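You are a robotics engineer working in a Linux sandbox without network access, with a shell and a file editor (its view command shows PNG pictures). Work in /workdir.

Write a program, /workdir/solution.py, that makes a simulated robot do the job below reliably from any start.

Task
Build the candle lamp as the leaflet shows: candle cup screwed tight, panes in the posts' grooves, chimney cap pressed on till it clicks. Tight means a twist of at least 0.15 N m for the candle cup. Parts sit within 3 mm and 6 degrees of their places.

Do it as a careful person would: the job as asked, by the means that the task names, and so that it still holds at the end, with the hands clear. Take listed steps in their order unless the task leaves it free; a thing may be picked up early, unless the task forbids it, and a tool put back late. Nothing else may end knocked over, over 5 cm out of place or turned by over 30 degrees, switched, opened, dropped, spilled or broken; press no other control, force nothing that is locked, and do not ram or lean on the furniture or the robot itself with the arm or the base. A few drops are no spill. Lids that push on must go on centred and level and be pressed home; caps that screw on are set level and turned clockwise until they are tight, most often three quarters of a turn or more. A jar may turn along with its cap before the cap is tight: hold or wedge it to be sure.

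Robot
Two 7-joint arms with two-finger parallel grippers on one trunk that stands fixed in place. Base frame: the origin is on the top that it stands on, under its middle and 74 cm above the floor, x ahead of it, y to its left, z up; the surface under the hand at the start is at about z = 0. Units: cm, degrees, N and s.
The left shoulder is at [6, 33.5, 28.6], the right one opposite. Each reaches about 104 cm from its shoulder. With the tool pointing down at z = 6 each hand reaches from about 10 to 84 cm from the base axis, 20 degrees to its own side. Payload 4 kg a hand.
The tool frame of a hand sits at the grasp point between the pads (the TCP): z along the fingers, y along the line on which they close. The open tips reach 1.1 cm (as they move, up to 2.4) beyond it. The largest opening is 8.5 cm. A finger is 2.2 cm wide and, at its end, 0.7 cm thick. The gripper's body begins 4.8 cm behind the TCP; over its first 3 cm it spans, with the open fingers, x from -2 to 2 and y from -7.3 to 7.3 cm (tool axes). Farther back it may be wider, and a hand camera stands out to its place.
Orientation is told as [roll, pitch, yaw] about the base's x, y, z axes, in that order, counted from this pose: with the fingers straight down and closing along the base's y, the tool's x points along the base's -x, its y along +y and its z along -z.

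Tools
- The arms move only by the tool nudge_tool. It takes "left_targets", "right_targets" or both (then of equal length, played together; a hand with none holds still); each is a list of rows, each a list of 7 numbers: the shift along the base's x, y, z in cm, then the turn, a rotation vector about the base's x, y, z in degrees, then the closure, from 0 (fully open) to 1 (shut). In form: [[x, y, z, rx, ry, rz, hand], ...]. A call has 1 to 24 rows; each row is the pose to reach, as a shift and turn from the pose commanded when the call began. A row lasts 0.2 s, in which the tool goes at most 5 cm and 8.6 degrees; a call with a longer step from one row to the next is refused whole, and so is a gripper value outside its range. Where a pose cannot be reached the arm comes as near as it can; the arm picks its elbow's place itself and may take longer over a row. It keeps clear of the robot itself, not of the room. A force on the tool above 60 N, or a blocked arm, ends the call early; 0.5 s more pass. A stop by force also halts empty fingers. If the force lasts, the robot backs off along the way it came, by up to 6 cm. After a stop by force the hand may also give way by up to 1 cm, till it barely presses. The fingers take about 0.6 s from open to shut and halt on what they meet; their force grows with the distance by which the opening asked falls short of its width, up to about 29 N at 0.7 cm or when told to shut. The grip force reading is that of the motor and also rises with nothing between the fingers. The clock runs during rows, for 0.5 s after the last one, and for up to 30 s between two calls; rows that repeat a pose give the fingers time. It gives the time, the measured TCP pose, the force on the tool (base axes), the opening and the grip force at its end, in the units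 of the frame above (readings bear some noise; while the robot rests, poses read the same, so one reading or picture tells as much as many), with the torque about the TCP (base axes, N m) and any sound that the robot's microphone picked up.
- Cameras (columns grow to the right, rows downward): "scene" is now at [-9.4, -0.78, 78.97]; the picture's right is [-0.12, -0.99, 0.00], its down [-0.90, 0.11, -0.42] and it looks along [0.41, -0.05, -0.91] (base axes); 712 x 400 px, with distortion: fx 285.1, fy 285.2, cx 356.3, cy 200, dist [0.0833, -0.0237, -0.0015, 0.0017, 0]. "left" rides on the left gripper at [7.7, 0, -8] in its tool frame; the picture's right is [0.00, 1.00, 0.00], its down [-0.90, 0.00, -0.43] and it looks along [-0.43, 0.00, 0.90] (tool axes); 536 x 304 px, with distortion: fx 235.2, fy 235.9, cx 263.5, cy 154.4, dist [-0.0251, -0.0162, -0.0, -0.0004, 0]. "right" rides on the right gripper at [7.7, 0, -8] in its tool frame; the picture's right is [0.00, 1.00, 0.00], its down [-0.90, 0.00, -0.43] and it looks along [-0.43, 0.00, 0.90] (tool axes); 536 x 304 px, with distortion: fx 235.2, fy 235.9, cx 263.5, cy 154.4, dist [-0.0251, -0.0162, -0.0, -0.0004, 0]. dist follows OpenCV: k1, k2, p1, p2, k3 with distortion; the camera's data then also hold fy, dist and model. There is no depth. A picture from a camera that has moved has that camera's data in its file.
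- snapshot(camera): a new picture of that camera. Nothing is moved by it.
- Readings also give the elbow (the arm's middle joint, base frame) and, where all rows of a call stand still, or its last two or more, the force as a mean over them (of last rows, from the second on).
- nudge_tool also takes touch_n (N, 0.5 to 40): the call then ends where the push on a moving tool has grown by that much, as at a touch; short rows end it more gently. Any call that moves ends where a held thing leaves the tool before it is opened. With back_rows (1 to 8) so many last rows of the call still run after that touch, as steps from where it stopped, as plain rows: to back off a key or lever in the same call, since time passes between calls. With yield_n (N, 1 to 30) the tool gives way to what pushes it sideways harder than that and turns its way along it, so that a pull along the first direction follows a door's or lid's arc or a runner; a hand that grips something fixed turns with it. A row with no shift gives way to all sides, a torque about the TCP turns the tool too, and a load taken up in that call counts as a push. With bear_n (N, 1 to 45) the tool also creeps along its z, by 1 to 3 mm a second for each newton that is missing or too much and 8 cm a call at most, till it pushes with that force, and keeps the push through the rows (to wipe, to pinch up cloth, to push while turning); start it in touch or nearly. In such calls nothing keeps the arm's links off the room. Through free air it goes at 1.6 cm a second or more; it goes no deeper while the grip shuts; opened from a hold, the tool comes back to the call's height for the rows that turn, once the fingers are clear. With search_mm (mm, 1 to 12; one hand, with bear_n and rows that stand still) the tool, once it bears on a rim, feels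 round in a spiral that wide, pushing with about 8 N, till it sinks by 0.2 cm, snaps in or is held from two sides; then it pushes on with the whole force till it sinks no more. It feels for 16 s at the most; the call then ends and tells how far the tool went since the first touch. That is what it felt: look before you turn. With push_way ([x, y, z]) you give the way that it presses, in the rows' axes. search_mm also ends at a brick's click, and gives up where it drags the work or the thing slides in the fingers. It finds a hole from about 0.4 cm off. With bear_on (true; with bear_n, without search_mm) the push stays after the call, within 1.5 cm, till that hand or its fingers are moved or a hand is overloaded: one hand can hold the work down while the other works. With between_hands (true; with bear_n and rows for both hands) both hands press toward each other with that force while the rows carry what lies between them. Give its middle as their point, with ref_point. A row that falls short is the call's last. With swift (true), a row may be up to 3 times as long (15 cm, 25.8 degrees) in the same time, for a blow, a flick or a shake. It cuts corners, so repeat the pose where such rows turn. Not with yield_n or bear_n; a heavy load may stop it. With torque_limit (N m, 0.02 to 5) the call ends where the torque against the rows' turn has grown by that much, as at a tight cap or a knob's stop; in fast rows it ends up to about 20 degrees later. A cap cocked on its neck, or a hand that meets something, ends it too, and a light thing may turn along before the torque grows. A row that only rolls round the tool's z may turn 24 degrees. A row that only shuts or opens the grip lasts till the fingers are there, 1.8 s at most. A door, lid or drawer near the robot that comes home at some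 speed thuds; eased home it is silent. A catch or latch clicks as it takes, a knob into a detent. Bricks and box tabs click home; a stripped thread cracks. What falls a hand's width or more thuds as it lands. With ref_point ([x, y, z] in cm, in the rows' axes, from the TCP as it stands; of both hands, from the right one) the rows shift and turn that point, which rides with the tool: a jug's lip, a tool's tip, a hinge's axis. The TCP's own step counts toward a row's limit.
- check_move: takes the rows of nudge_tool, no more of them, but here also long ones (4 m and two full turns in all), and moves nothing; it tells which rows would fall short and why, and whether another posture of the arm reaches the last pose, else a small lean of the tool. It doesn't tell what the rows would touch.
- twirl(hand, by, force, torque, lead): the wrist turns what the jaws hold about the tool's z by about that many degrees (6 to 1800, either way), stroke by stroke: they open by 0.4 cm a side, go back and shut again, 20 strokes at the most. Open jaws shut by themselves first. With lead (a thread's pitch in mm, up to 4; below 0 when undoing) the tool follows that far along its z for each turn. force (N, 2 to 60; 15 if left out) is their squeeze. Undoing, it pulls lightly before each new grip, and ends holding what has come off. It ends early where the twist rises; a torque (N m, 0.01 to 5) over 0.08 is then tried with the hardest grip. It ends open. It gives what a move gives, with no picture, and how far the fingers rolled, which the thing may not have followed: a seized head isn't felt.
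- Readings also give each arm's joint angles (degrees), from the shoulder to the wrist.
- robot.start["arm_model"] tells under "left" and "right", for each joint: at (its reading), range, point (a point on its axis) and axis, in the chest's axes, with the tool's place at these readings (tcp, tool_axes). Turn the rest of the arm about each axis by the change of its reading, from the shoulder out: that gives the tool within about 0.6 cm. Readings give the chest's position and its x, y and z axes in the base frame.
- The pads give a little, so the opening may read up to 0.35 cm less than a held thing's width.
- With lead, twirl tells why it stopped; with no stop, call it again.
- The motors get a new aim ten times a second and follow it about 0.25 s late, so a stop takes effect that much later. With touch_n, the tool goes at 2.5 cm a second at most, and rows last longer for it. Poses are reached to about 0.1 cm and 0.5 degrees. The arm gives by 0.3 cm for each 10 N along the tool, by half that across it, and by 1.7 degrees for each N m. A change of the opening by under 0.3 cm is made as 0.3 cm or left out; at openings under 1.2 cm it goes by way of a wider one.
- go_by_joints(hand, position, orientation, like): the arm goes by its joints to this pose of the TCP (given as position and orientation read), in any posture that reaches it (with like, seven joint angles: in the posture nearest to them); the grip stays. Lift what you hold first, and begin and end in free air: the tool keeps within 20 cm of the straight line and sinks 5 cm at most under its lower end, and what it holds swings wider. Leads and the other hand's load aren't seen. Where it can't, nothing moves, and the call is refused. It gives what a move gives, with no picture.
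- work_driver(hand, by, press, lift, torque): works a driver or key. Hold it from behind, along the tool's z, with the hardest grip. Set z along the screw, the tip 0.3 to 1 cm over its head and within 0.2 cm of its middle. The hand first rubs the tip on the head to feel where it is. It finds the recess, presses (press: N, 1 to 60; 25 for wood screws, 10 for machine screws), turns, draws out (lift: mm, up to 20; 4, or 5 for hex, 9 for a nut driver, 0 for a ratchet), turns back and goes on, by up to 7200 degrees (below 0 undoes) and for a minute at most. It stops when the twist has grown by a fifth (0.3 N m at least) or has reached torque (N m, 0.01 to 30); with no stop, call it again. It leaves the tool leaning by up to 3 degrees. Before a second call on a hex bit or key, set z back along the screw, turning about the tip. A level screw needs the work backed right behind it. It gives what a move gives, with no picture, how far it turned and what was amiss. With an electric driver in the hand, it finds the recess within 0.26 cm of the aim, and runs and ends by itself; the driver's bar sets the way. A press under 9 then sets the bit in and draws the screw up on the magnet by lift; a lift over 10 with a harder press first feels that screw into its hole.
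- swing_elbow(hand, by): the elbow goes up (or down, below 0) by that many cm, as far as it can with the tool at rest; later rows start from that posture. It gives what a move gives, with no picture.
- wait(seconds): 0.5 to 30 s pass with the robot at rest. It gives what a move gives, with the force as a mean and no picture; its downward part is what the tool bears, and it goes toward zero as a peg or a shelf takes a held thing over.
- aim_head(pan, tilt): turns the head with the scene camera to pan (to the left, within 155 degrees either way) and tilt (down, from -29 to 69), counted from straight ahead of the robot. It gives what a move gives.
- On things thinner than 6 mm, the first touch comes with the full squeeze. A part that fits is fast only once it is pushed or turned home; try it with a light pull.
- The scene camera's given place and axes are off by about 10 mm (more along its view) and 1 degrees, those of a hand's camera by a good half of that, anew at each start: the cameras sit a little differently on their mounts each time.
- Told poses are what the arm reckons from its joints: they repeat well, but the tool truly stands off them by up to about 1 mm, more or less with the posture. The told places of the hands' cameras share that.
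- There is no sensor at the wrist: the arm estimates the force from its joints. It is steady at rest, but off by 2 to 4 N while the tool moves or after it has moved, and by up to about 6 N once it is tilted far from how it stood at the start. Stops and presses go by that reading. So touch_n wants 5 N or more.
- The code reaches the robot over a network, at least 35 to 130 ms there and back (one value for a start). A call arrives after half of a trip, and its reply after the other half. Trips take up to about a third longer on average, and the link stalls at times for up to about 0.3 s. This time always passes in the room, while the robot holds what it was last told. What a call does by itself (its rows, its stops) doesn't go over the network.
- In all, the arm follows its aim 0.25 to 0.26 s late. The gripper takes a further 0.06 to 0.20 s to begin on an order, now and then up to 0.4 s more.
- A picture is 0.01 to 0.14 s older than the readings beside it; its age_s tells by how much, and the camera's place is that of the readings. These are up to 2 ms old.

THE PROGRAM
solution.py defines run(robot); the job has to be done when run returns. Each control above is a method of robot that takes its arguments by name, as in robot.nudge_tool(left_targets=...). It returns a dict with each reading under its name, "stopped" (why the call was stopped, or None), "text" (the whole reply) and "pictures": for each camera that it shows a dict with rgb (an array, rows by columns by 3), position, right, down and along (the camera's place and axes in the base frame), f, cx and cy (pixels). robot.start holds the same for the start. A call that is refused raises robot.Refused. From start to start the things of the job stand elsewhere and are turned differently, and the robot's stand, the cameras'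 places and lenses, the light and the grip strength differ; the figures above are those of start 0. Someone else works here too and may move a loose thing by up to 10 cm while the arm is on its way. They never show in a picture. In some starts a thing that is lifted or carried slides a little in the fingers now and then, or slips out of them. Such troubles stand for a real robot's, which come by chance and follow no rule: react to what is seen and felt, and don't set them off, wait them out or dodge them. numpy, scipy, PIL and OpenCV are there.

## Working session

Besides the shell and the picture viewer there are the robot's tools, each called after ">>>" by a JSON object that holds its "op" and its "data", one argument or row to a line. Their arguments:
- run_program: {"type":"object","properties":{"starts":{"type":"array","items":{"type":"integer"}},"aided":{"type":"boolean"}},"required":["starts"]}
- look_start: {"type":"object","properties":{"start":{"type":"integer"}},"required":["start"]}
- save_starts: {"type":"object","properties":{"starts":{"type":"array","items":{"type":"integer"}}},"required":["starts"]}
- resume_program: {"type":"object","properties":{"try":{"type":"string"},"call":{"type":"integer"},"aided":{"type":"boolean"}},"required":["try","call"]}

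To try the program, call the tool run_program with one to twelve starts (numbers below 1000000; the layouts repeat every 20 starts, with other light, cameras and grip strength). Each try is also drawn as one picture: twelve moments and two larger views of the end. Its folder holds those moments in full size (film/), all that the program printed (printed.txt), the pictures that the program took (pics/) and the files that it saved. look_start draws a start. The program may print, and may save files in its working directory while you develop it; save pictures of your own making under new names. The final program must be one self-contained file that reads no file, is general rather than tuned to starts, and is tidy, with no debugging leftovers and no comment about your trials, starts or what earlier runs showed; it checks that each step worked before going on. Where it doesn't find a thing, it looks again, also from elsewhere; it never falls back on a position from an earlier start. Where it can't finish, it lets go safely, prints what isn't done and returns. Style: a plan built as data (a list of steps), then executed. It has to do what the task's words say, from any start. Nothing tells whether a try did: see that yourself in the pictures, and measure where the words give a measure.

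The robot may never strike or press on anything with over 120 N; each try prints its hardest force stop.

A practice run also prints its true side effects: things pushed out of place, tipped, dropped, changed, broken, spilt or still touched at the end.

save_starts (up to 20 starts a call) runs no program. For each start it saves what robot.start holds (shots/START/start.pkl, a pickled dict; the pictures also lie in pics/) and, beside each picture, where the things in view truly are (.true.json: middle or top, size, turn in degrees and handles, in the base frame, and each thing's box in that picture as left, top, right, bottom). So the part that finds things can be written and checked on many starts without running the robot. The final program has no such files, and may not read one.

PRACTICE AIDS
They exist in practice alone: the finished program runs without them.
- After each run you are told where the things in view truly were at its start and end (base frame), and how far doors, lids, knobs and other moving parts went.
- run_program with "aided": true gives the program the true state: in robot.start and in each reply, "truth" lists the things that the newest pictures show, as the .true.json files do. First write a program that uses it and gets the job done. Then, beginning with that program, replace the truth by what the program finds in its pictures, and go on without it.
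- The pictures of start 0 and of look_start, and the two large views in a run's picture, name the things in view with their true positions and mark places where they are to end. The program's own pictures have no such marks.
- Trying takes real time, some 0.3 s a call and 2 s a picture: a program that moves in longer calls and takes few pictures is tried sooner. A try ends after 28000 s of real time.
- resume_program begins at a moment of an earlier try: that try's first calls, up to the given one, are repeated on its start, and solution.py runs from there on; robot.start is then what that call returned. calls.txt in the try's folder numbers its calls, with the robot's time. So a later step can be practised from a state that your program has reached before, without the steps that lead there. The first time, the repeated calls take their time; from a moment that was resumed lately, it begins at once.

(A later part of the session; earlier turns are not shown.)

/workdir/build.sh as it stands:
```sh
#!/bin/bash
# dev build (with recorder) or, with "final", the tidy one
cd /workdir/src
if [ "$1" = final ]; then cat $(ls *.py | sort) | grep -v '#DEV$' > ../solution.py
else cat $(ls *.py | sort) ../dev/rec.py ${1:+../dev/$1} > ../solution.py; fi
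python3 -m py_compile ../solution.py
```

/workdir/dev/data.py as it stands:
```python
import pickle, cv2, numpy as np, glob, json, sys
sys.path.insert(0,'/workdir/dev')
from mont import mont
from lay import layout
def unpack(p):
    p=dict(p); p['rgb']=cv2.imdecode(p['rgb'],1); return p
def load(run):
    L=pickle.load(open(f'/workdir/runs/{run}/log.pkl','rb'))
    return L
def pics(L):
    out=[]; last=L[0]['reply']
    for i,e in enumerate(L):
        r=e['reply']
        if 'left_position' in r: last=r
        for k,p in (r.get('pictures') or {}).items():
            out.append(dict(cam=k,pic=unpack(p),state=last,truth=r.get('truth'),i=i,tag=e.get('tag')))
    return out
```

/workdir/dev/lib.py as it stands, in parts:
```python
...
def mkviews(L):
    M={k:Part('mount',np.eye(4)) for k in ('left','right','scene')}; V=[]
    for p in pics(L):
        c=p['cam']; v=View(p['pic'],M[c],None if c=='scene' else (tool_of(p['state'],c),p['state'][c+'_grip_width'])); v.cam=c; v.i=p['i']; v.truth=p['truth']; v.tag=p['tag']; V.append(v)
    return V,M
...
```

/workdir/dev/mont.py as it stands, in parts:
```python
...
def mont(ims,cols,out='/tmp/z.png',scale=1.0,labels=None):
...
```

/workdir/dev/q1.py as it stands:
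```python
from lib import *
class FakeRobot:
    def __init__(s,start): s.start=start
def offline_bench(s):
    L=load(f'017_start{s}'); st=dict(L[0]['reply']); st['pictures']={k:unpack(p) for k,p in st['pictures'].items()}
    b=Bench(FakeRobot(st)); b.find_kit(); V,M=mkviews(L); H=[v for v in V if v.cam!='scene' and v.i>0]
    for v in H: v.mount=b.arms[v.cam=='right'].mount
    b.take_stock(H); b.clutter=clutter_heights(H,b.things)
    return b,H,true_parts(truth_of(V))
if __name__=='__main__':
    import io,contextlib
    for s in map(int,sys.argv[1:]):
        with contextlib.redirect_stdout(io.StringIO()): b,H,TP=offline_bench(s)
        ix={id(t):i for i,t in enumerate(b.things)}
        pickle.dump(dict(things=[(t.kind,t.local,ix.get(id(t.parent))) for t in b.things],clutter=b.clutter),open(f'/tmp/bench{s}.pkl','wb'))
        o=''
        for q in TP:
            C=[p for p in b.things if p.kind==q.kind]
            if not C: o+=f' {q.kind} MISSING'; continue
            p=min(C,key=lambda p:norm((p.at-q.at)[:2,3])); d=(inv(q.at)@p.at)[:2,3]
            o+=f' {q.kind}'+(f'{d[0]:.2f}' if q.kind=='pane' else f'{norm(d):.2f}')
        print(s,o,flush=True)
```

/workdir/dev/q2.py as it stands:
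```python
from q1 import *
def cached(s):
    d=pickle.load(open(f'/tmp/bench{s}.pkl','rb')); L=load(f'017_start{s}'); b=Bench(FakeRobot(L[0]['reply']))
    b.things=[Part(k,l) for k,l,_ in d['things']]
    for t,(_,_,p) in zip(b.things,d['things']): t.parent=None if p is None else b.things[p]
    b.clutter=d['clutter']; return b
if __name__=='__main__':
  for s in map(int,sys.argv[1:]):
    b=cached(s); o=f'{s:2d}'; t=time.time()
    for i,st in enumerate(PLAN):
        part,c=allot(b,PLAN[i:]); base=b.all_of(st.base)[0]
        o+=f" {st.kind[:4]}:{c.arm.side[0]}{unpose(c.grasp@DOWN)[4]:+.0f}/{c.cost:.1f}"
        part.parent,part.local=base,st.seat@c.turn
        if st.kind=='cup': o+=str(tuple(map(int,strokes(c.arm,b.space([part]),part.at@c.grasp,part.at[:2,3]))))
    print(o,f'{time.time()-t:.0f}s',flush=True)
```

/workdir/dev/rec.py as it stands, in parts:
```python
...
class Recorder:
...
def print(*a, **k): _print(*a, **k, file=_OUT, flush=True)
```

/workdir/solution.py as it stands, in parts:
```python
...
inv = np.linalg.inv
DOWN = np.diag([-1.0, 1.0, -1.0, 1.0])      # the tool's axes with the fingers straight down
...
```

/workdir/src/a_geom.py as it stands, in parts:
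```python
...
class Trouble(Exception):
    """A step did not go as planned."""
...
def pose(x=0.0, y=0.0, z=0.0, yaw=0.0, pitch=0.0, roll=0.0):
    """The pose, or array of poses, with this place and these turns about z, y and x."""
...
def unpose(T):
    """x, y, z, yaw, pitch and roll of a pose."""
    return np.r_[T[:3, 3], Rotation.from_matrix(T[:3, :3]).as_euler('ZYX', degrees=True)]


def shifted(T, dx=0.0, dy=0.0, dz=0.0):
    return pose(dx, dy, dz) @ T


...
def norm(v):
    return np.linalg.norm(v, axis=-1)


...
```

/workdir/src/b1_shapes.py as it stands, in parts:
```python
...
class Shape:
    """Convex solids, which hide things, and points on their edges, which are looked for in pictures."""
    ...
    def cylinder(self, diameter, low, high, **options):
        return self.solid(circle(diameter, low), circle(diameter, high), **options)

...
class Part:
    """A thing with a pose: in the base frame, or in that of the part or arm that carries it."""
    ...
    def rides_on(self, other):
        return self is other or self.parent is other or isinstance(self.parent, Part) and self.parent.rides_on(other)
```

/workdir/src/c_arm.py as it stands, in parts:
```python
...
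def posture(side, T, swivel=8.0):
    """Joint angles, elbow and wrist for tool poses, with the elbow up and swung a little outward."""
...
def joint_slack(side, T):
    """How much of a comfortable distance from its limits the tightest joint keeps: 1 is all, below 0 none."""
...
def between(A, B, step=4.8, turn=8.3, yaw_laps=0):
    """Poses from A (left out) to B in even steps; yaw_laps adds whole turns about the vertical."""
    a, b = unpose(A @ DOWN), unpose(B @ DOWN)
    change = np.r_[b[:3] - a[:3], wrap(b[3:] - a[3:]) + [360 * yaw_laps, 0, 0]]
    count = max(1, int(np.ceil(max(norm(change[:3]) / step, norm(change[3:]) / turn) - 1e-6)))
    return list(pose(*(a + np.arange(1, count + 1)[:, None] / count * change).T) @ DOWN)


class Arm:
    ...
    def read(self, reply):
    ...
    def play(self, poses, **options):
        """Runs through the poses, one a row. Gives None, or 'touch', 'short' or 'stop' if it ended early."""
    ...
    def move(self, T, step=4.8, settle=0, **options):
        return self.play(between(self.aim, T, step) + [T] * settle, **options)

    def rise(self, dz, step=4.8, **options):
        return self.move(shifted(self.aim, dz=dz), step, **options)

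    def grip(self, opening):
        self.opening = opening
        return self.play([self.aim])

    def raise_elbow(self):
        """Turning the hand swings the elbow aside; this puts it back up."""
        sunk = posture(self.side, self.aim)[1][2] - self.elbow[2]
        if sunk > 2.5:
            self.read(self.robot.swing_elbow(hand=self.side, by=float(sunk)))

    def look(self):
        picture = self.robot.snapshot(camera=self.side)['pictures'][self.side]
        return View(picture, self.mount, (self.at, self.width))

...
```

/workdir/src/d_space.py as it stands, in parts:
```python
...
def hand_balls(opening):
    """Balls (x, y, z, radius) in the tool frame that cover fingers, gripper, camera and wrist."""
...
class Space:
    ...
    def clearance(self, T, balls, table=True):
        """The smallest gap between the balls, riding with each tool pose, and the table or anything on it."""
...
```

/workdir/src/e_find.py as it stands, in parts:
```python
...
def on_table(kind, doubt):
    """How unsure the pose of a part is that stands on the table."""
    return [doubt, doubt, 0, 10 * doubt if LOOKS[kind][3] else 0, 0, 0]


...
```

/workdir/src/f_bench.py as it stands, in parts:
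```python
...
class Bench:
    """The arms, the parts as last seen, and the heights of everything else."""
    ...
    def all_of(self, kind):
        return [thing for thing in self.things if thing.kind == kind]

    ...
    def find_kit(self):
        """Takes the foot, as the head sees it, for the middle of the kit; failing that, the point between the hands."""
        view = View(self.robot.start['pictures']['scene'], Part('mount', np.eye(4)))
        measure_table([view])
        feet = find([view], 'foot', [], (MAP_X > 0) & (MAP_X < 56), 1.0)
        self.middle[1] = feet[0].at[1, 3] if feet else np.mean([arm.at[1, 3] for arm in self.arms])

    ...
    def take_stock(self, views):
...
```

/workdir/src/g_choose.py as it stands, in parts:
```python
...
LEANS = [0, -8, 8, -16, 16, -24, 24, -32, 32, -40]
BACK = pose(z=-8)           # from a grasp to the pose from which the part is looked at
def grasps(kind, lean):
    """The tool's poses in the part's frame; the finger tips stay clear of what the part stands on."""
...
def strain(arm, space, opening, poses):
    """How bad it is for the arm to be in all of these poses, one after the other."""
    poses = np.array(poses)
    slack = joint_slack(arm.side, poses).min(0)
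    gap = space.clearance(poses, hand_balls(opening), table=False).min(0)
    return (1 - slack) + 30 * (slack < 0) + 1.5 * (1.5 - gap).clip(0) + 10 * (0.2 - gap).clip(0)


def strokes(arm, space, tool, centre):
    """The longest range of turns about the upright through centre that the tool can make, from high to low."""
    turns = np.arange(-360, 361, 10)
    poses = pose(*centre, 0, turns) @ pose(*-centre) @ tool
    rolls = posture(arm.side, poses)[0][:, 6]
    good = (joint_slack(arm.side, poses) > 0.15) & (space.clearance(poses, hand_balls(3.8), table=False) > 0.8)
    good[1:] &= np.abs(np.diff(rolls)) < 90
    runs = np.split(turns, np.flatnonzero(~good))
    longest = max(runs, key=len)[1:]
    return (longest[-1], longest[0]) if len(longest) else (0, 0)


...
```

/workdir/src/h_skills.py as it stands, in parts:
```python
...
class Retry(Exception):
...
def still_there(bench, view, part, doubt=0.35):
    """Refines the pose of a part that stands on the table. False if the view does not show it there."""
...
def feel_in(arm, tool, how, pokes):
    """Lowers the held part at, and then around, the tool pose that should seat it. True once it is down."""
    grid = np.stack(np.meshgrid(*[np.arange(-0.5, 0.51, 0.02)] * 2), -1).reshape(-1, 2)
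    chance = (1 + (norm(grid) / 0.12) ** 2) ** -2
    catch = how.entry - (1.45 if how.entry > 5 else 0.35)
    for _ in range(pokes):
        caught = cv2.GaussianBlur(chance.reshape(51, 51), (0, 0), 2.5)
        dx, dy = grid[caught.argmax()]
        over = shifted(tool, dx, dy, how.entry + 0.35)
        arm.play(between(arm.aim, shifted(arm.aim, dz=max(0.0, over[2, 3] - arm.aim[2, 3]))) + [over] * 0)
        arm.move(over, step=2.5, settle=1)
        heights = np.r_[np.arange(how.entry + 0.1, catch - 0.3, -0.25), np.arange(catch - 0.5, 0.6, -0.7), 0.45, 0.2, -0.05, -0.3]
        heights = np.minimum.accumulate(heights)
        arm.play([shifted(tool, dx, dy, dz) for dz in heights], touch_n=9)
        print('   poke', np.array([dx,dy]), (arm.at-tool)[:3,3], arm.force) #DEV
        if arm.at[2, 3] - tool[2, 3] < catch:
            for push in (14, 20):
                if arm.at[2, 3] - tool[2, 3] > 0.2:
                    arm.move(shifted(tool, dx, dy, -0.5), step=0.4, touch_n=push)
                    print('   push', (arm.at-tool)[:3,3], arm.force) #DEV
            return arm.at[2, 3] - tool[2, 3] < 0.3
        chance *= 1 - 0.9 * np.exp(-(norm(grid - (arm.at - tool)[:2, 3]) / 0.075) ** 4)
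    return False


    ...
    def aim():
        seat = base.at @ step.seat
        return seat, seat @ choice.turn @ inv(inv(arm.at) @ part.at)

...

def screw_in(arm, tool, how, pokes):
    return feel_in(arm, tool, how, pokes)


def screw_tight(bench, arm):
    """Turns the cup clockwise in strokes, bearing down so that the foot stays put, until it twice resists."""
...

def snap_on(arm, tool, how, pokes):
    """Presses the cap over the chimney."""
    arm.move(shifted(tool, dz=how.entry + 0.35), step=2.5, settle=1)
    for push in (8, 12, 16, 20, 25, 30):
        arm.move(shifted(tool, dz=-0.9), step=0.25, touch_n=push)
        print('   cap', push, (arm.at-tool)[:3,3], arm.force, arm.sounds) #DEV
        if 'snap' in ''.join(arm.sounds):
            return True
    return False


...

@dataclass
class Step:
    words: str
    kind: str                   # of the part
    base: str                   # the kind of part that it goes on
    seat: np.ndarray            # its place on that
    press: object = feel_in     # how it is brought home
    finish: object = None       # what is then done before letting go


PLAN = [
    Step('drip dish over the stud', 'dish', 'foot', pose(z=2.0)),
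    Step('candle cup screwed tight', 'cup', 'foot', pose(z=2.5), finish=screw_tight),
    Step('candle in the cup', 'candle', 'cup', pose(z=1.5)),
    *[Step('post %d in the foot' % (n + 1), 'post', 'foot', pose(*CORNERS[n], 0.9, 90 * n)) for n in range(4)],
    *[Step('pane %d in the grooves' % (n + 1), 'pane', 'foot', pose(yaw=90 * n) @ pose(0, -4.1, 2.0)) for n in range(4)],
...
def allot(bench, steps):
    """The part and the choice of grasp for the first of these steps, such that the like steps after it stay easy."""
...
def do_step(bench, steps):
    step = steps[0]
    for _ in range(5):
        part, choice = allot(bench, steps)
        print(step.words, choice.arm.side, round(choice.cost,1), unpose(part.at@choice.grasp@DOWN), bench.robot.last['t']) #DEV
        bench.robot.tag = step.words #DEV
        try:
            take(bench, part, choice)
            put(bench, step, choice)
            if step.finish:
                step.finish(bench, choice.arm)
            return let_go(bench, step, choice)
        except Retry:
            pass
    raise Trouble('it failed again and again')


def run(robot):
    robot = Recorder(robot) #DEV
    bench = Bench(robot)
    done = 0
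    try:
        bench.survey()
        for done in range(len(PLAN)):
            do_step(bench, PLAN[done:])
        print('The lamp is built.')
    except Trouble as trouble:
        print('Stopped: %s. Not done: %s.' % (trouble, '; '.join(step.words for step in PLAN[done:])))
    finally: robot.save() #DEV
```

View /tmp/z.png

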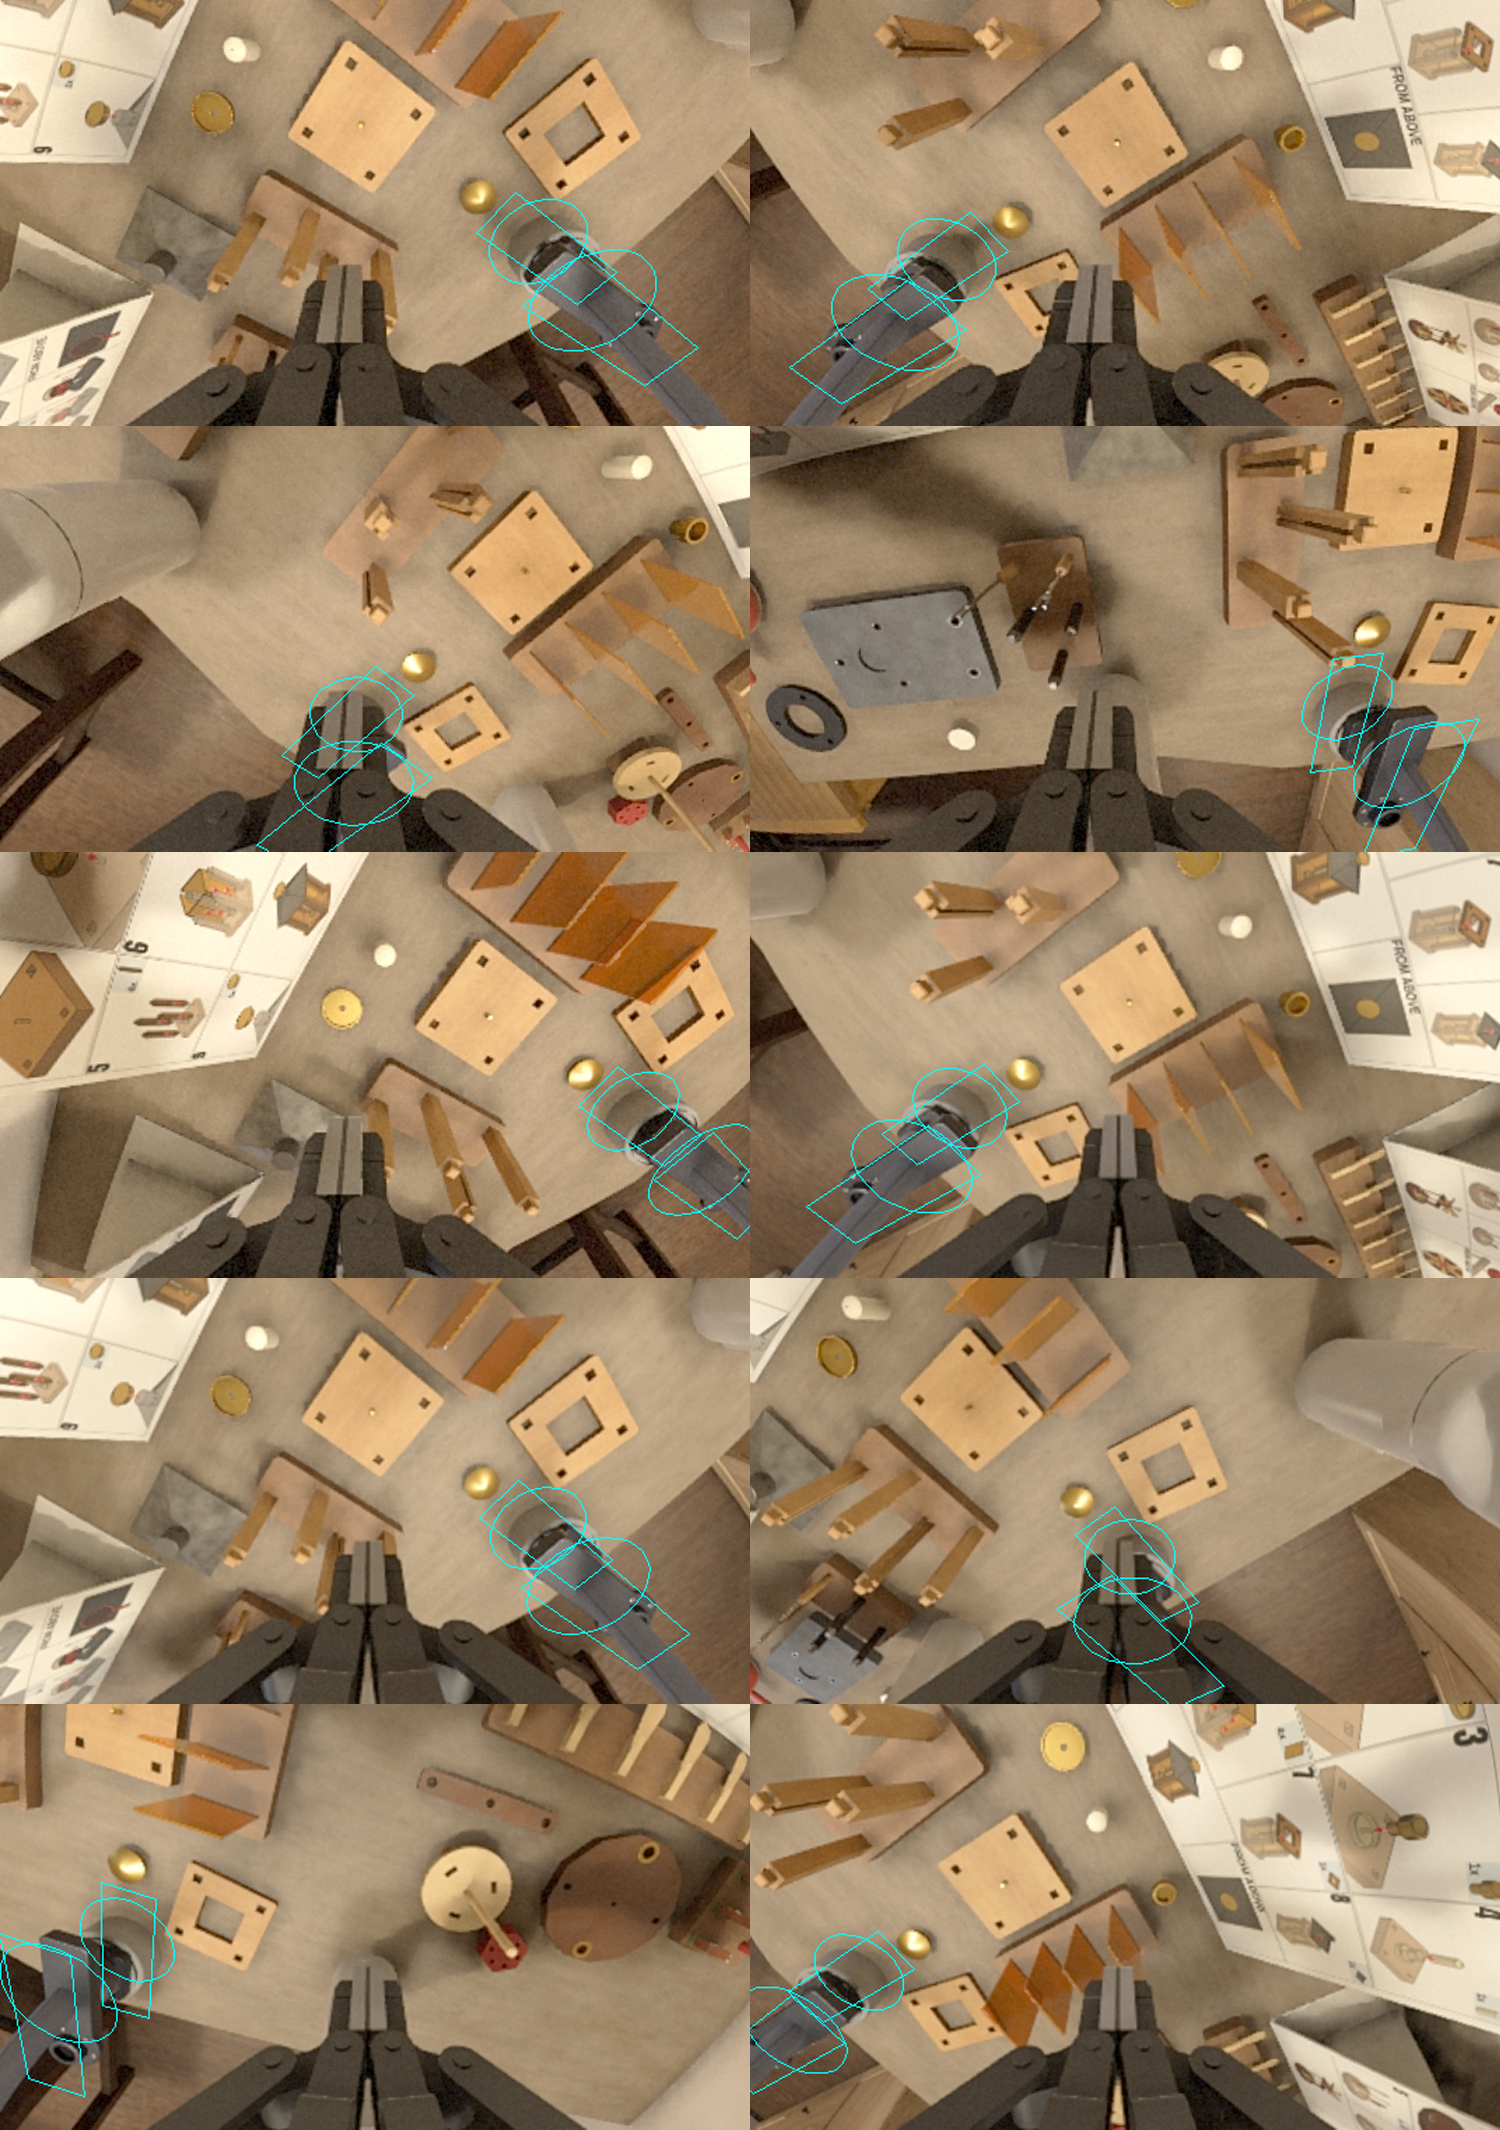

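View /workdir/runs/017_start1/film/11_71s.png

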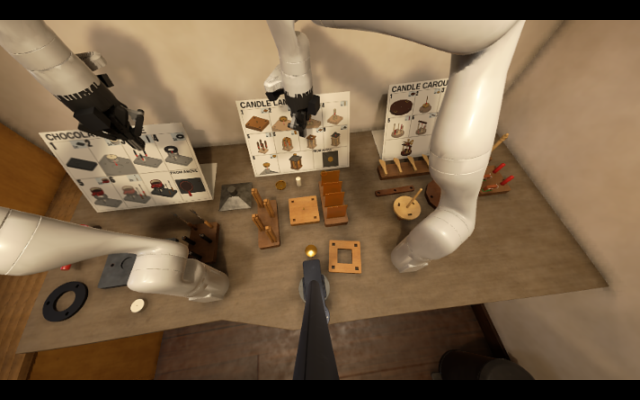

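```bash
cd /workdir && python3 - <<'E'
import re
p='src/g_choose.py'; s=open(p).read()
a=s.index('def strokes'); b=s.index('@dataclass\nclass Choice')
s=s[:a]+s[b:]
s+='''

def choose_stroke(bench, cup):
    """The arm, and its tool poses from the start of a clockwise stroke to its end, that best turn the cup."""
    space, best = bench.space([cup, cup.parent] + bench.all_of('dish')), (np.inf, None, None)
    yaws = np.arange(720, -1, -8.0)
    for lean in LEANS:
        poses = cup.at @ pose(yaw=yaws) @ grasps('cup', lean)[0]
        for arm in bench.arms:
            costs = strain(arm, space, 3.8, [poses])
            costs[1:] += 30 * (np.abs(np.diff(posture(arm.side, poses)[0][:, 6])) > 90)
            for rows in (22, 16, 11, 7):
                worst = np.lib.stride_tricks.sliding_window_view(costs, rows).max(1)
                cost = worst.min() + abs(lean) / 10 + (22 - rows) / 10
                if cost < best[0]:
                    best = (cost, arm, poses[worst.argmin():][:rows])
    return best[1:]
'''
open(p,'w').write(s)
p='src/h_skills.py'; s=open(p).read()
a=s.index('def screw_in'); b=s.index('def snap_on')
s=s[:a]+'''def screw_tight(bench, steps):
    """Turns the cup clockwise in strokes, bearing down so that the foot stays put, until it twice resists."""
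    cup = bench.all_of('cup')[0]
    arm, stroke = choose_stroke(bench, cup)
    arm.opening = 3.8
    bench.go(arm, stroke[0] @ BACK)
    stroke = inv(cup.at) @ stroke
    if not still_there(bench, arm.look(), bench.foot):
        raise Trouble('foot gone')
    stroke = cup.at @ stroke
    print('screw', arm.side, len(stroke), unpose(stroke[0]@DOWN), bench.robot.last['t']) #DEV
    arm.move(stroke[0], step=1.5, settle=1)
    total, resisted = 0, 0
    while resisted < 2:
        if total > 2200:
            raise Trouble('the cup does not get tight')
        arm.grip(0.0)
        ended = arm.play(shifted(stroke[1:], dz=-0.45), torque_limit=0.3)
        rows = norm((stroke - arm.aim)[:, :3, :3].reshape(-1, 9)).argmin()
        total += 8 * rows
        resisted = 0 if ended != 'stop' else resisted + 1 if rows < 5 else 1
        print('   stroke', 8*rows, ended, total, arm.force, arm.width, (arm.at-stroke[0])[2,3].round(2), bench.robot.last[arm.side+'_wrist_torque']) #DEV
        arm.grip(3.8)
        if resisted < 2:
            arm.play(stroke[rows::-1])
            arm.raise_elbow()
    arm.move(arm.aim @ BACK, step=2.5)
    still_there(bench, arm.look(), bench.foot, 0.7)


'''+s[b:]
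s=s.replace("""    finish: object = None       # what is then done before letting go
""","""    action: object = None       # what is done, if not to place a part
""")
s=s.replace("""    Step('candle cup screwed tight', 'cup', 'foot', pose(z=2.5), finish=screw_tight),
""","""    Step('candle cup on the stud', 'cup', 'foot', pose(z=2.5)),
    Step('candle cup screwed tight', None, None, None, action=screw_tight),
""")
s=s.replace("""            if step.finish:
                step.finish(bench, choice.arm)
""","")
s=s.replace("do_step(bench, PLAN[done:])","(PLAN[done].action or do_step)(bench, PLAN[done:])")
s=s.replace("""        arm.play(between(arm.aim, shifted(arm.aim, dz=max(0.0, over[2, 3] - arm.aim[2, 3]))) + [over] * 0)
""","""        if over[2, 3] > arm.aim[2, 3]:
            arm.rise(over[2, 3] - arm.aim[2, 3])
""")
open(p,'w').write(s)
E
cat > dev/q6.py <<'E'
from q2 import *
for s in map(int,sys.argv[1:]):
    b=cached(s)
    for i,st in enumerate(PLAN[:2]):
        part,c=allot(b,PLAN[i:]); part.parent,part.local=b.foot,st.seat@c.turn
    arm,S=choose_stroke(b,part); print(s,arm.side,len(S),unpose(S[0]@DOWN),joint_slack(arm.side,S).min().round(2),b.space([part,b.foot]).clearance(S,hand_balls(3.8),False).min())
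E
cd dev && python3 q6.py 0 1 2 3 4 5 6 7 10 11 13 19; cd .. && ./build.sh
```

```text
0 left 22 [  32.15   -9.18    6.18 -113.35    0.      0.  ] 1.0 0.9116514682769775
1 right 22 [29.47  0.62  6.18 -8.19  0.    0.  ] 1.0 0.9116514682769775
2 left 22 [  31.92    2.3     6.18 -116.88    0.      0.  ] 1.0 0.9116514682769775
3 left 22 [  29.53   -8.1     6.18 -136.03    0.      0.  ] 1.0 0.9116514682769775
4 left 22 [  26.9    -3.      6.18 -117.3     0.      0.  ] 1.0 0.9116514682769775
5 left 22 [  32.16   10.88    6.18 -109.22    0.      0.  ] 0.78 0.9116514682769775
6 left 22 [   7.82  -13.58    6.18 -143.26    0.      0.  ] 1.0 0.9116514682769775
7 left 22 [  26.3    -9.87    6.18 -120.48    0.      0.  ] 1.0 0.9116514682769775
10 right 22 [ 29.91 -36.8    6.18 -78.87   0.     0.  ] 0.17 0.9116514682769775
11 right 22 [  36.14  -38.92    6.18 -116.31    0.      0.  ] 0.57 0.9116514682769775
13 right 22 [ 35.95 -37.62   6.18 -16.98   0.     0.  ] 0.55 0.9116514682769775
19 left 22 [ 29.31  40.82   6.18 -38.64   0.     0.  ] 0.26 0.9116514682769775
```

>>> {"op": "run_program", "data": {
  "starts": [3,1],
  "aided": true
}}

```text
start 3: the program ran to its end; ended at 265 s after 124 calls; force stops 0; side effects: lamp candle is still touched; picture: runs/018_start3/film.png
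truly, at the start (base frame, cm): lamp foot middle [29.5, -8.0, 1.7], turned -90.0 degrees; drip dish middle [41.3, -7.8, 0.5], turned 45.0 degrees; lamp candle middle [14.7, 7.8, 2.5], turned 40.0 degrees; grooved post middle [20.4, 1.6, 8.2], turned 92.0 degrees; grooved post middle [25.3, 5.7, 8.2], turned -178.0 degrees; grooved post middle [30.4, 1.9, 8.2], turned 92.0 degrees; grooved post middle [35.3, 6.0, 8.2], turned 92.0 degrees; amber pane middle [23.2, -22.4, 6.9], turned -93.0 degrees; amber pane middle [28.4, -22.6, 6.9], turned -93.0 degrees; amber pane middle [33.2, -22.9, 6.9], turned -93.0 degrees; amber pane middle [38.2, -23.1, 6.9], turned -93.0 degrees; lamp top frame middle [24.3, -36.0, 0.6], turned -176.0 degrees; lamp roof middle [49.3, 17.5, 3.3], turned -86.0 degrees; candle cup middle [14.6, -13.1, 1.5], turned 79.0 degrees; chimney cap middle [1.9, -15.2, 1.1], turned 82.0 degrees; lamp leaflet middle [57.4, -13.9, 13.3], turned -87.0 degrees
truly, at the end (base frame, cm): lamp foot middle [29.5, -8.1, 1.7], turned -86.0 degrees; drip dish middle [29.5, -8.1, 2.5], turned 49.0 degrees; lamp candle middle [29.1, -8.0, 9.0], turned 41.0 degrees; grooved post middle [20.4, 1.6, 8.2], turned 92.0 degrees; grooved post middle [25.3, 5.7, 8.2], turned -178.0 degrees; grooved post middle [30.4, 1.9, 8.2], turned 92.0 degrees; grooved post middle [35.3, 6.0, 8.2], turned 92.0 degrees; amber pane middle [23.2, -22.4, 6.9], turned -93.0 degrees; amber pane middle [28.4, -22.6, 6.9], turned -93.0 degrees; amber pane middle [33.2, -22.9, 6.9], turned -93.0 degrees; amber pane middle [38.2, -23.1, 6.9], turned -93.0 degrees; lamp top frame middle [24.3, -36.0, 0.6], turned -176.0 degrees; lamp roof middle [49.3, 17.5, 3.3], turned -86.0 degrees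; candle cup middle [29.5, -8.1, 3.7], turned 75.0 degrees; chimney cap middle [1.9, -15.2, 1.1], turned 82.0 degrees; post holder middle [27.9, 3.8, 1.2], turned -88.0 degrees

start 1: the program ran to its end; ended at 293 s after 131 calls; force stops 0; side effects: lamp candle is still touched; picture: runs/018_start1/film.png
truly, at the start (base frame, cm): lamp foot middle [29.5, 0.6, 1.7], turned -90.0 degrees; drip dish middle [43.1, 9.2, 0.5], turned -94.0 degrees; lamp candle middle [42.7, 1.4, 2.5], turned 77.0 degrees; grooved post middle [18.2, 12.5, 8.2], turned 92.0 degrees; grooved post middle [23.1, 16.7, 8.2], turned -178.0 degrees; grooved post middle [28.2, 12.8, 8.2], turned 92.0 degrees; grooved post middle [33.1, 17.0, 8.2], turned 92.0 degrees; amber pane middle [23.9, -11.3, 6.9], turned -90.0 degrees; amber pane middle [29.1, -11.3, 6.9], turned -90.0 degrees; amber pane middle [33.9, -11.3, 6.9], turned -90.0 degrees; amber pane middle [38.9, -11.3, 6.9], turned -90.0 degrees; lamp top frame middle [9.3, -12.1, 0.6], turned 80.0 degrees; lamp roof middle [39.9, 27.6, 3.3], turned 179.0 degrees; candle cup middle [45.1, -9.6, 1.5], turned 118.0 degrees; chimney cap middle [12.9, -0.3, 1.1], turned -134.0 degrees; fondue leaflet middle [49.5, 58.0, 13.3], turned -90.0 degrees
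truly, at the end (base frame, cm): lamp foot middle [29.5, 0.6, 1.7], turned -82.0 degrees; drip dish middle [29.5, 0.6, 2.4], turned -66.0 degrees; lamp candle middle [29.2, 0.5, 8.7], turned 86.0 degrees; grooved post middle [18.2, 12.5, 8.2], turned 92.0 degrees; grooved post middle [23.1, 16.7, 8.2], turned -178.0 degrees; grooved post middle [28.2, 12.8, 8.2], turned 92.0 degrees; grooved post middle [33.1, 17.0, 8.2], turned 92.0 degrees; amber pane middle [23.9, -11.3, 6.9], turned -90.0 degrees; amber pane middle [29.1, -11.3, 6.9], turned -90.0 degrees; amber pane middle [33.9, -11.3, 6.9], turned -90.0 degrees; amber pane middle [38.9, -11.3, 6.9], turned -90.0 degrees; lamp top frame middle [9.3, -12.1, 0.6], turned 80.0 degrees; lamp roof middle [39.9, 27.6, 3.3], turned 179.0 degrees; candle cup middle [29.5, 0.6, 3.7], turned 112.0 degrees; chimney cap middle [12.9, -0.3, 1.1], turned -134.0 degrees; pane holder middle [31.5, -11.3, 1.4], turned -90.0 degrees
```

```bash
cd /workdir; cat runs/018_start3/out.txt; echo ======; cat runs/018_start1/out.txt | cut -c1-150 | head -70
```

```text
  found foot [ 29.37 -10.14] 0.78 0.93
  found foot [29.54 -8.09] 0.89 0.95
  found frame [ 24.3  -36.07] 0.74 0.93
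  found post rack [27.91  3.71] 0.81 0.58
  found pane rack [ 30.69 -22.82] 0.73 0.52
  found roof [49.37 17.35] 0.86 0.64
  found candle [14.83  7.62] 0.97 0.5
  found cap [  2.02 -15.16] 0.82 0.77
  found dish [41.29 -7.86] 0.87 0.71
  found cup [ 14.65 -13.2 ] 0.63 0.8
   grooves [-0.03  0.52  0.1  -0.02]
   grooves [-0.04  0.08  0.1   0.46]
   grooves [ 0.01  0.4   0.72 -0.02]
   grooves [ 0.03 -0.01  0.74 -0.04]
drip dish over the stud left 1.7 [41.29 -7.86  2.33  0.    0.    0.  ] 64.8
   sight dish 0.79 0.83 [-0.03  0.09  0.  ]
   grip 4.35 [ 0.02  0.04  0.02  0.    0.   -0.1 ]
   sight foot 0.86 0.98 [-0.03  0.09  0.  ]
   in hand dish 0.68 [-0.01  0.08  0.07 -0.04 -1.91 -0.24]
   poke [0. 0.] [-0.06 -0.05 -0.04] [-1.9  2.1  5.8]
   placed 0.66 [-0.08 -0.06 -0.01  0.   -0.41  0.04]
candle cup on the stud left 0.9 [ 14.65 -13.2    3.68   0.     0.     0.  ] 103.7
   sight cup 0.76 0.7 [-0.09  0.04  0.  ]
   grip 2.62 [ 0.   -0.01 -0.01  0.   -0.1   0.  ]
   sight foot 0.72 0.96 [-0.01  0.01  0.04]
   in hand cup 0.73 [-0.01  0.06 -0.08  0.08 -0.19 -0.08]
   poke [0. 0.] [-0.    0.01  0.05] [-1.4  0.4  0.5]
   placed 0.81 [ 0.03 -0.02 -0.05  0.   -0.51 -0.45]
   sight foot 0.82 0.86 [ 0.06 -0.11 -0.01]
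screw left 22 [  29.52   -8.14    6.18 -136.07    0.      0.  ] 130.3
   stroke 168 None 168 [-1.7  3.2  5.2] 2.69 -0.14 [-0.08, -0.05, 0.02]
   stroke 168 None 336 [-2.2  2.8  7.9] 2.62 -0.1 [-0.06, 0.01, -0.04]
   stroke 168 None 504 [-1.9  3.3  7.5] 2.69 -0.11 [-0.11, -0.14, 0.21]
   stroke 168 None 672 [-2.1  3.2 10.1] 2.59 0.0 [-0.26, 0.0, -0.05]
   stroke 168 None 840 [-2.   3.5  8.3] 2.69 -0.07 [-0.05, -0.16, 0.04]
   stroke 168 None 1008 [-2.7  1.8  5.6] 2.62 -0.14 [-0.24, 0.0, -0.01]
   [stop] 90 stopped in row 11 (left hand): the torque grew by the amount asked; the commanded pose is now the measured one
   stroke 72 stop 1080 [-1.6  0.5 -0.6] 2.62 -0.04 [-0.36, -0.24, -0.07]
   [stop] 94 stopped in row 4 (left hand): the torque grew by the amount asked; the commanded pose is now the measured one
   stroke 16 stop 1096 [-0.4  1.7  0.2] 2.59 -0.08 [-0.4, -0.25, 0.09]
   sight foot 0.71 0.85 [ 0.07 -0.07  4.01]
candle in the cup right 0.6 [ 14.83   7.62   4.92 -20.     0.     0.  ] 223.7
   sight candle 0.75 0.55 [-0.25  0.17  0.  ]
   grip 1.95 [ 0.06  0.    0.02 -0.1   0.3  -0.2 ]
   sight foot 0.66 0.93 [-0.11  0.15  0.1 ]
   in hand candle 0.72 [-0.31  0.02  0.66 -0.35 -1.76  0.01]
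   poke [0. 0.] [0.05 0.04 0.67] [-0.5  0.3  3.4]
   push [0.05 0.05 0.67] [-1.1  1.6  2.7]
   push [-0.01  0.09  0.61] [-0.1  0.8  1.3]
   sight foot 0.67 0.91 [ 0.01 -0.02 -0.02]
   in hand candle 0.77 [ 0.04 -0.03 -0.26 -0.07  1.89 -0.13]
   poke [0. 0.] [-0.    0.01  0.84] [-1.9  0.   2.6]
   push [0.04 0.05 0.83] [-1.5 -0.8  3.2]
   push [0.08 0.04 0.8 ] [-1.  -0.3  0.4]
   sight foot 0.66 0.92 [-0.02 -0.    0.01]
   in hand candle 0.7 [-0.26 -0.01  0.23 -0.07  2.91 -0.17]
   poke [0. 0.] [0.02 0.09 0.59] [-0.3  1.6  2.3]
   push [-0.    0.09  0.59] [0.2 2.1 2.3]
   push [0.01 0.1  0.55] [-0.5  1.9  1.5]
Stopped: it does not go in. Not done: candle in the cup; post 1 in the foot; post 2 in the foot; post 3 in the foot; post 4 in the foot; pane 1 in the grooves; pane 2 in the grooves; pane 3 in the grooves; pane 4 in the grooves; top frame on the posts; roof on the frame; chimney cap clicked on.
======
  found foot [29.71 -0.12] 0.78 0.98
   [jump] 4 left [29.   -0.12 31.5 ]
   [short] 18 left  row 9 (row 9: joint 1 at its end (1 is at the shoulder); short by 0.5 cm and 1.0 degrees)
   [jump] 20 left [43.    3.88 31.5 ]
  found foot [29.49  0.62] 0.9 0.94
  found frame [  9.39 -12.13] 0.79 0.94
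  found post rack [25.69 14.69] 0.8 0.53
  found pane rack [ 31.45 -11.33] 0.73 0.5
  found roof [39.89 27.62] 0.88 0.58
  found candle [42.67  1.41] 0.96 0.71
  found cap [12.94 -0.34] 0.84 0.79
  found dish [43.08  9.17] 0.89 0.65
  found cup [45.09 -9.66] 0.67 0.78
   grooves [-0.03  0.77  0.1  -0.03]
   grooves [-0.02  0.02  0.1   0.65]
   grooves [-0.01  0.72  0.51 -0.02]
   grooves [ 0.03  0.11  0.6  -0.04]
drip dish over the stud left 5.7 [43.08  9.17  2.33 40.    0.    0.  ] 88.5
   sight dish 0.8 0.83 [-0.09  0.1   0.  ]
   grip 4.35 [-0.01  0.01 -0.05 -0.   -0.1  -0.3 ]
   sight foot 0.87 0.96 [-0.08  0.07 -0.02]
   in hand dish 0.62 [-0.07  0.06  0.02  0.01  0.5  -0.06]
   poke [0. 0.] [-0.03  0.   -0.03] [ 1.9 -0.7  0.1]
   placed 0.7 [-0.04 -0.12 -0.42  0.   -0.15 -1.18]
candle cup on the stud left 4.6 [45.38 -9.41  3.62 40.   16.    0.  ] 125.1
   sight cup 0.79 0.86 [-0.06  0.06  0.  ]
   grip 2.59 [-0.03  0.07  0.01 -0.19 -0.1  -0.24]
   sight foot 0.82 0.93 [ 0.03  0.04 -0.06]
   in hand cup 0.67 [-0.01  0.07 -0.03  0.14 -0.29 -0.05]
   poke [0. 0.] [ 0.02 -0.03  0.  ] [-0.5 -0.9  7.2]
   placed 0.79 [ 0.18  0.1  -0.04  0.   -3.26  1.9 ]
   sight foot 0.73 0.99 [ 0.12 -0.    0.13]
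screw right 22 [29.53  0.57  6.18 -8.22  0.    0.  ] 157.5
   stroke 168 None 168 [-0.8 -3.2 10.3] 2.69 -0.11 [0.27, -0.18, -0.07]
   stroke 168 None 336 [-1.8 -2.6 11.2] 2.59 -0.12 [0.12, -0.26, 0.12]
   [stop] 79 stopped in row 15 (right hand): the torque grew by the amount asked; the commanded pose is now the measured one
   stroke 104 stop 440 [-0.5  1.1  2.3] 2.69 -0.14 [-0.17, -0.32, 0.06]
   stroke 168 None 608 [-2.7 -2.  11.4] 2.62 -0.04 [-0.08, -0.34, 0.15]
   stroke 168 None 776 [-1.9 -1.7 10.1] 2.69 -0.07 [0.09, -0.04, 0.07]
   stroke 168 None 944 [-0.7 -2.7  8. ] 2.69 -0.06 [0.03, -0.33, -0.01]
   [stop] 95 stopped in row 20 (right hand): the torque grew by the amount asked; the commanded pose is now the measured one
   stroke 144 stop 1088 [-3.4 -0.4  1.9] 2.62 -0.11 [0.0, -0.42, 0.11]
   [stop] 99 stopped in row 2 (right hand): the torque grew by the amount asked; the commanded pose is now the measured one
   stroke 0 stop 1088 [-2.5 -2.6  1.6] 2.69 -0.06 [0.4, -0.48, 0.09]
   sight foot 0.64 0.99 [0.01 0.08 8.49]
candle in the cup left 0.6 [42.67  1.41  4.92  0.    0.    0.  ] 249.2
   sight candle 0.71 0.78 [-0.15  0.11  0.  ]
   grip 1.95 [ 0.04 -0.08  0.07  0.1   0.    0.  ]
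   sight foot 0.69 0.93 [-0.07  0.02 -0.13]
   in hand candle 0.77 [-0.29  0.04  0.44  0.11 -2.07  0.37]
   poke [0. 0.] [-0.03 -0.06  0.75] [-2. -1.  2.]
   push [-0.01 -0.09  0.75] [ 0.4 -1.2  0. ]
   push [-0.01 -0.09  0.74] [-0.3 -0.3  1.2]
   sight foot 0.7 0.92 [-0.01 -0.01 -0.11]
   in hand candle 0.76 [-0.03  0.03 -0.01  0.1   0.11  0.21]
   poke [0. 0.] [ 0.   -0.04  0.76] [ 0.8 -1.4  2. ]
   push [ 0.02 -0.06  0.76] [ 2.2 -3.4  1.7]
   push [ 0.01 -0.06  0.76] [ 2.4 -1.9  0.9]
   sight foot 0.69 0.91 [ 0.   -0.02  0.02]
   in hand candle 0.73 [ 0.05 -0.01 -0.01  0.13 -0.23  0.12]
   poke [0. 0.] [-0.05 -0.06  0.78] [-1.3 -1.   0.3]
   push [-0.03 -0.07  0.78] [ 0.4 -0.7  1. ]
   push [-0.03 -0.08  0.78] [ 1.8 -0.8  0.8]
Stopped: it does not go in. Not done: candle in the cup; post 1 in the foot; post 2 in the foot; post 3 in the foot; post 4 in the foot; pane 1 in the
```

```bash
cd /workdir && cat >> dev/rec.py <<'E'
_fit = fit; FITS = []
def fit(views, things, free, search=True, parts=None):
    def state(): return [(t.kind, t.at.copy()) for t in things]
    before = state(); share = _fit(views, things, free, search, parts)
    if len(views) == 1 and REC and views[0].hand is not None and REC[0].tag:
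        moved = [i for i, t in enumerate(things) if (t in parts if parts else any(t.rides_on(m) for m in free))]
        n = max(i for i, e in enumerate(REC[0].log) if e['kind'] == 'snapshot')
        FITS.append(dict(call=n, tag=REC[0].tag, free=[p.kind for p in free], moved=moved, before=before, after=state(), mount=views[0].mount.local.copy(), table=views[0].mount.table, share=share))
    return share
REC = []
_init = Recorder.__init__
def _init2(s, robot): _init(s, robot); REC.append(s)
Recorder.__init__ = _init2
def _save(s): pickle.dump(s.log, open('log.pkl', 'wb')); pickle.dump(FITS, open('fits.pkl', 'wb'))
Recorder.save = _save
E
cat > dev/q7.py <<'E'
from lib import *
run=sys.argv[1]; L=load(run); V,M=mkviews(L)
ims=[]
for v in V:
    if v.tag and 'candle in' in v.tag:
        t=[t for t in v.truth if t['name']=='lamp candle']
        print(v.i,t and (t[0]['centre'],t[0]['foot_top_z'],t[0].get('size')),v.hand[0][:3,3])
        ims.append(v.rgb[60:304,150:390])
mont(ims,4,scale=1.8)
print([k for k in V[-1].truth[0]])
E
cd dev && python3 q7.py 018_start1
```

```text
107 ([42.7, 1.4, 2.5], [0.0, 5.0], [2.0, 2.0, 5.0]) [42.62  1.33 12.91]
112 ([29.6, 0.6, 9.8], [7.3, 12.3], [2.0, 2.0, 5.0]) [29.41  0.65 12.15]
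119 ([29.2, 0.5, 10.3], [7.8, 12.8], [2.0, 2.0, 5.0]) [29.13  0.52 12.64]
126 ([29.2, 0.5, 10.2], [7.7, 12.8], [2.0, 2.0, 5.0]) [29.07  0.49 12.6 ]
['name', 'centre', 'size', 'yaw', 'tilt', 'foot_top_z']
```

View /tmp/z.png

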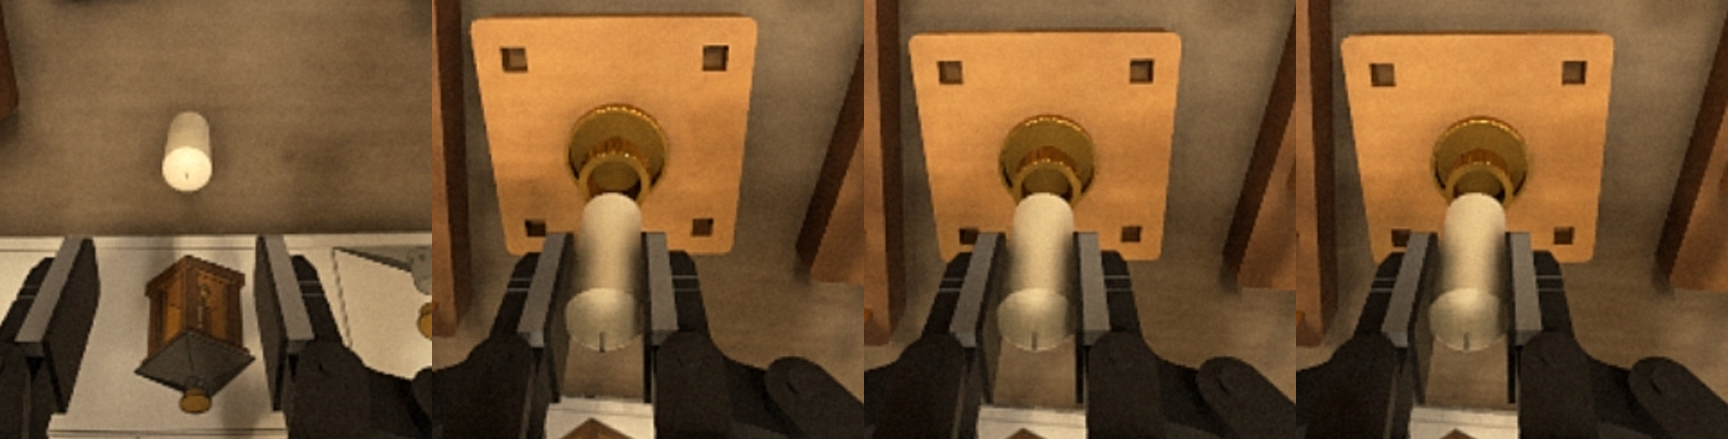

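```bash
cd /workdir/dev && cat > q8.py <<'E'
from q1 import *
import io,contextlib
def bench_of(run):
    L=load(run); st=dict(L[0]['reply']); st['pictures']={k:unpack(p) for k,p in st['pictures'].items()}
    b=Bench(FakeRobot(st)); b.find_kit(); V,M=mkviews(L); H=[v for v in V if v.cam!='scene' and v.i>0]
    for v in H: v.mount=b.arms[v.cam=='right'].mount
    b.take_stock([v for v in H if not v.tag]); return b,H
if __name__=='__main__':
  for run in sys.argv[1:]:
    with contextlib.redirect_stdout(io.StringIO()): b,H=bench_of(run)
    C=[v for v in H if v.tag and 'candle in' in v.tag]; S=[v for v in H if not v.tag]+C[:1]
    c=b.all_of('candle')[0]; start=c.local
    for h in (4.4,4.5,4.6,4.7,4.8,4.9,5.0):
        o=f'{h}'
        for d in (1.85,1.9,1.95,2.0):
            c.shape=Shape().cylinder(d,0,h); c.local=start
            s=fit(S,b.things,{c:on_table('candle',.2)}); p=c.at[:2,3].copy()
            s2=fit(C[:1],b.things,{c:on_table('candle',.2)}); p2=c.at.copy()
            held=Part('x',np.eye(4),shape=c.shape); held.local=C[1].hand[0]@inv(shifted(C[0].hand[0],dz=-8))@p2; old=held.local
            s3=fit(C[1:2],[held],{held:[.12,.12,.12,0,1,1]})
            o+=f' | {s:.2f} {s2:.2f} {s3:.2f} {p2[:2,3]-p} {(held.local-old)[:3,3]}'
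        print(o)
E
python3 q8.py 018_start1
```

```text
4.4 | 0.68 0.57 0.77 [-0.08  0.06] [-0.2  -0.12  0.74] | 0.75 0.65 0.77 [-0.02  0.05] [-0.17 -0.12  0.61] | 0.79 0.79 0.73 [-0.    0.04] [-0.1  -0.12  0.48] | 0.80 0.91 0.71 [0.   0.04] [-0.01 -0.11  0.34]
4.5 | 0.71 0.59 0.79 [-0.07  0.06] [-0.13 -0.12  0.63] | 0.78 0.70 0.77 [-0.03  0.05] [-0.08 -0.12  0.48] | 0.82 0.85 0.77 [-0.02  0.05] [ 0.01 -0.12  0.34] | 0.83 0.94 0.73 [-0.01  0.04] [ 0.09 -0.11  0.21]
4.6 | 0.72 0.59 0.79 [-0.06  0.06] [-0.06 -0.12  0.5 ] | 0.79 0.74 0.77 [-0.04  0.06] [ 0.02 -0.12  0.35] | 0.83 0.88 0.78 [-0.03  0.05] [ 0.11 -0.11  0.21] | 0.83 0.92 0.77 [-0.03  0.05] [ 0.2  -0.11  0.08]
4.7 | 0.73 0.59 0.75 [-0.06  0.06] [ 0.02 -0.12  0.38] | 0.78 0.76 0.77 [-0.06  0.06] [ 0.12 -0.12  0.23] | 0.81 0.87 0.76 [-0.05  0.06] [ 0.22 -0.11  0.08] | 0.80 0.86 0.75 [-0.05  0.05] [ 0.31 -0.11 -0.05]
4.8 | 0.71 0.61 0.74 [-0.08  0.06] [ 0.11 -0.11  0.26] | 0.76 0.75 0.76 [-0.08  0.06] [ 0.22 -0.11  0.11] | 0.77 0.83 0.77 [-0.07  0.06] [ 0.32 -0.11 -0.04] | 0.76 0.79 0.76 [-0.08  0.06] [ 0.42 -0.1  -0.18]
4.9 | 0.69 0.61 0.72 [-0.1   0.07] [ 0.21 -0.11  0.14] | 0.72 0.73 0.74 [-0.11  0.07] [ 0.33 -0.11 -0.01] | 0.72 0.79 0.76 [-0.12  0.07] [ 0.44 -0.1  -0.17] | 0.71 0.74 0.76 [-0.14  0.07] [ 0.55 -0.1  -0.3 ]
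5.0 | 0.66 0.60 0.70 [-0.15  0.08] [ 0.33 -0.1   0.02] | 0.68 0.73 0.72 [-0.18  0.08] [ 0.45 -0.1  -0.13] | 0.68 0.77 0.76 [-0.19  0.08] [ 0.57 -0.1  -0.29] | 0.66 0.69 0.76 [-0.2   0.08] [ 0.68 -0.09 -0.43]
```

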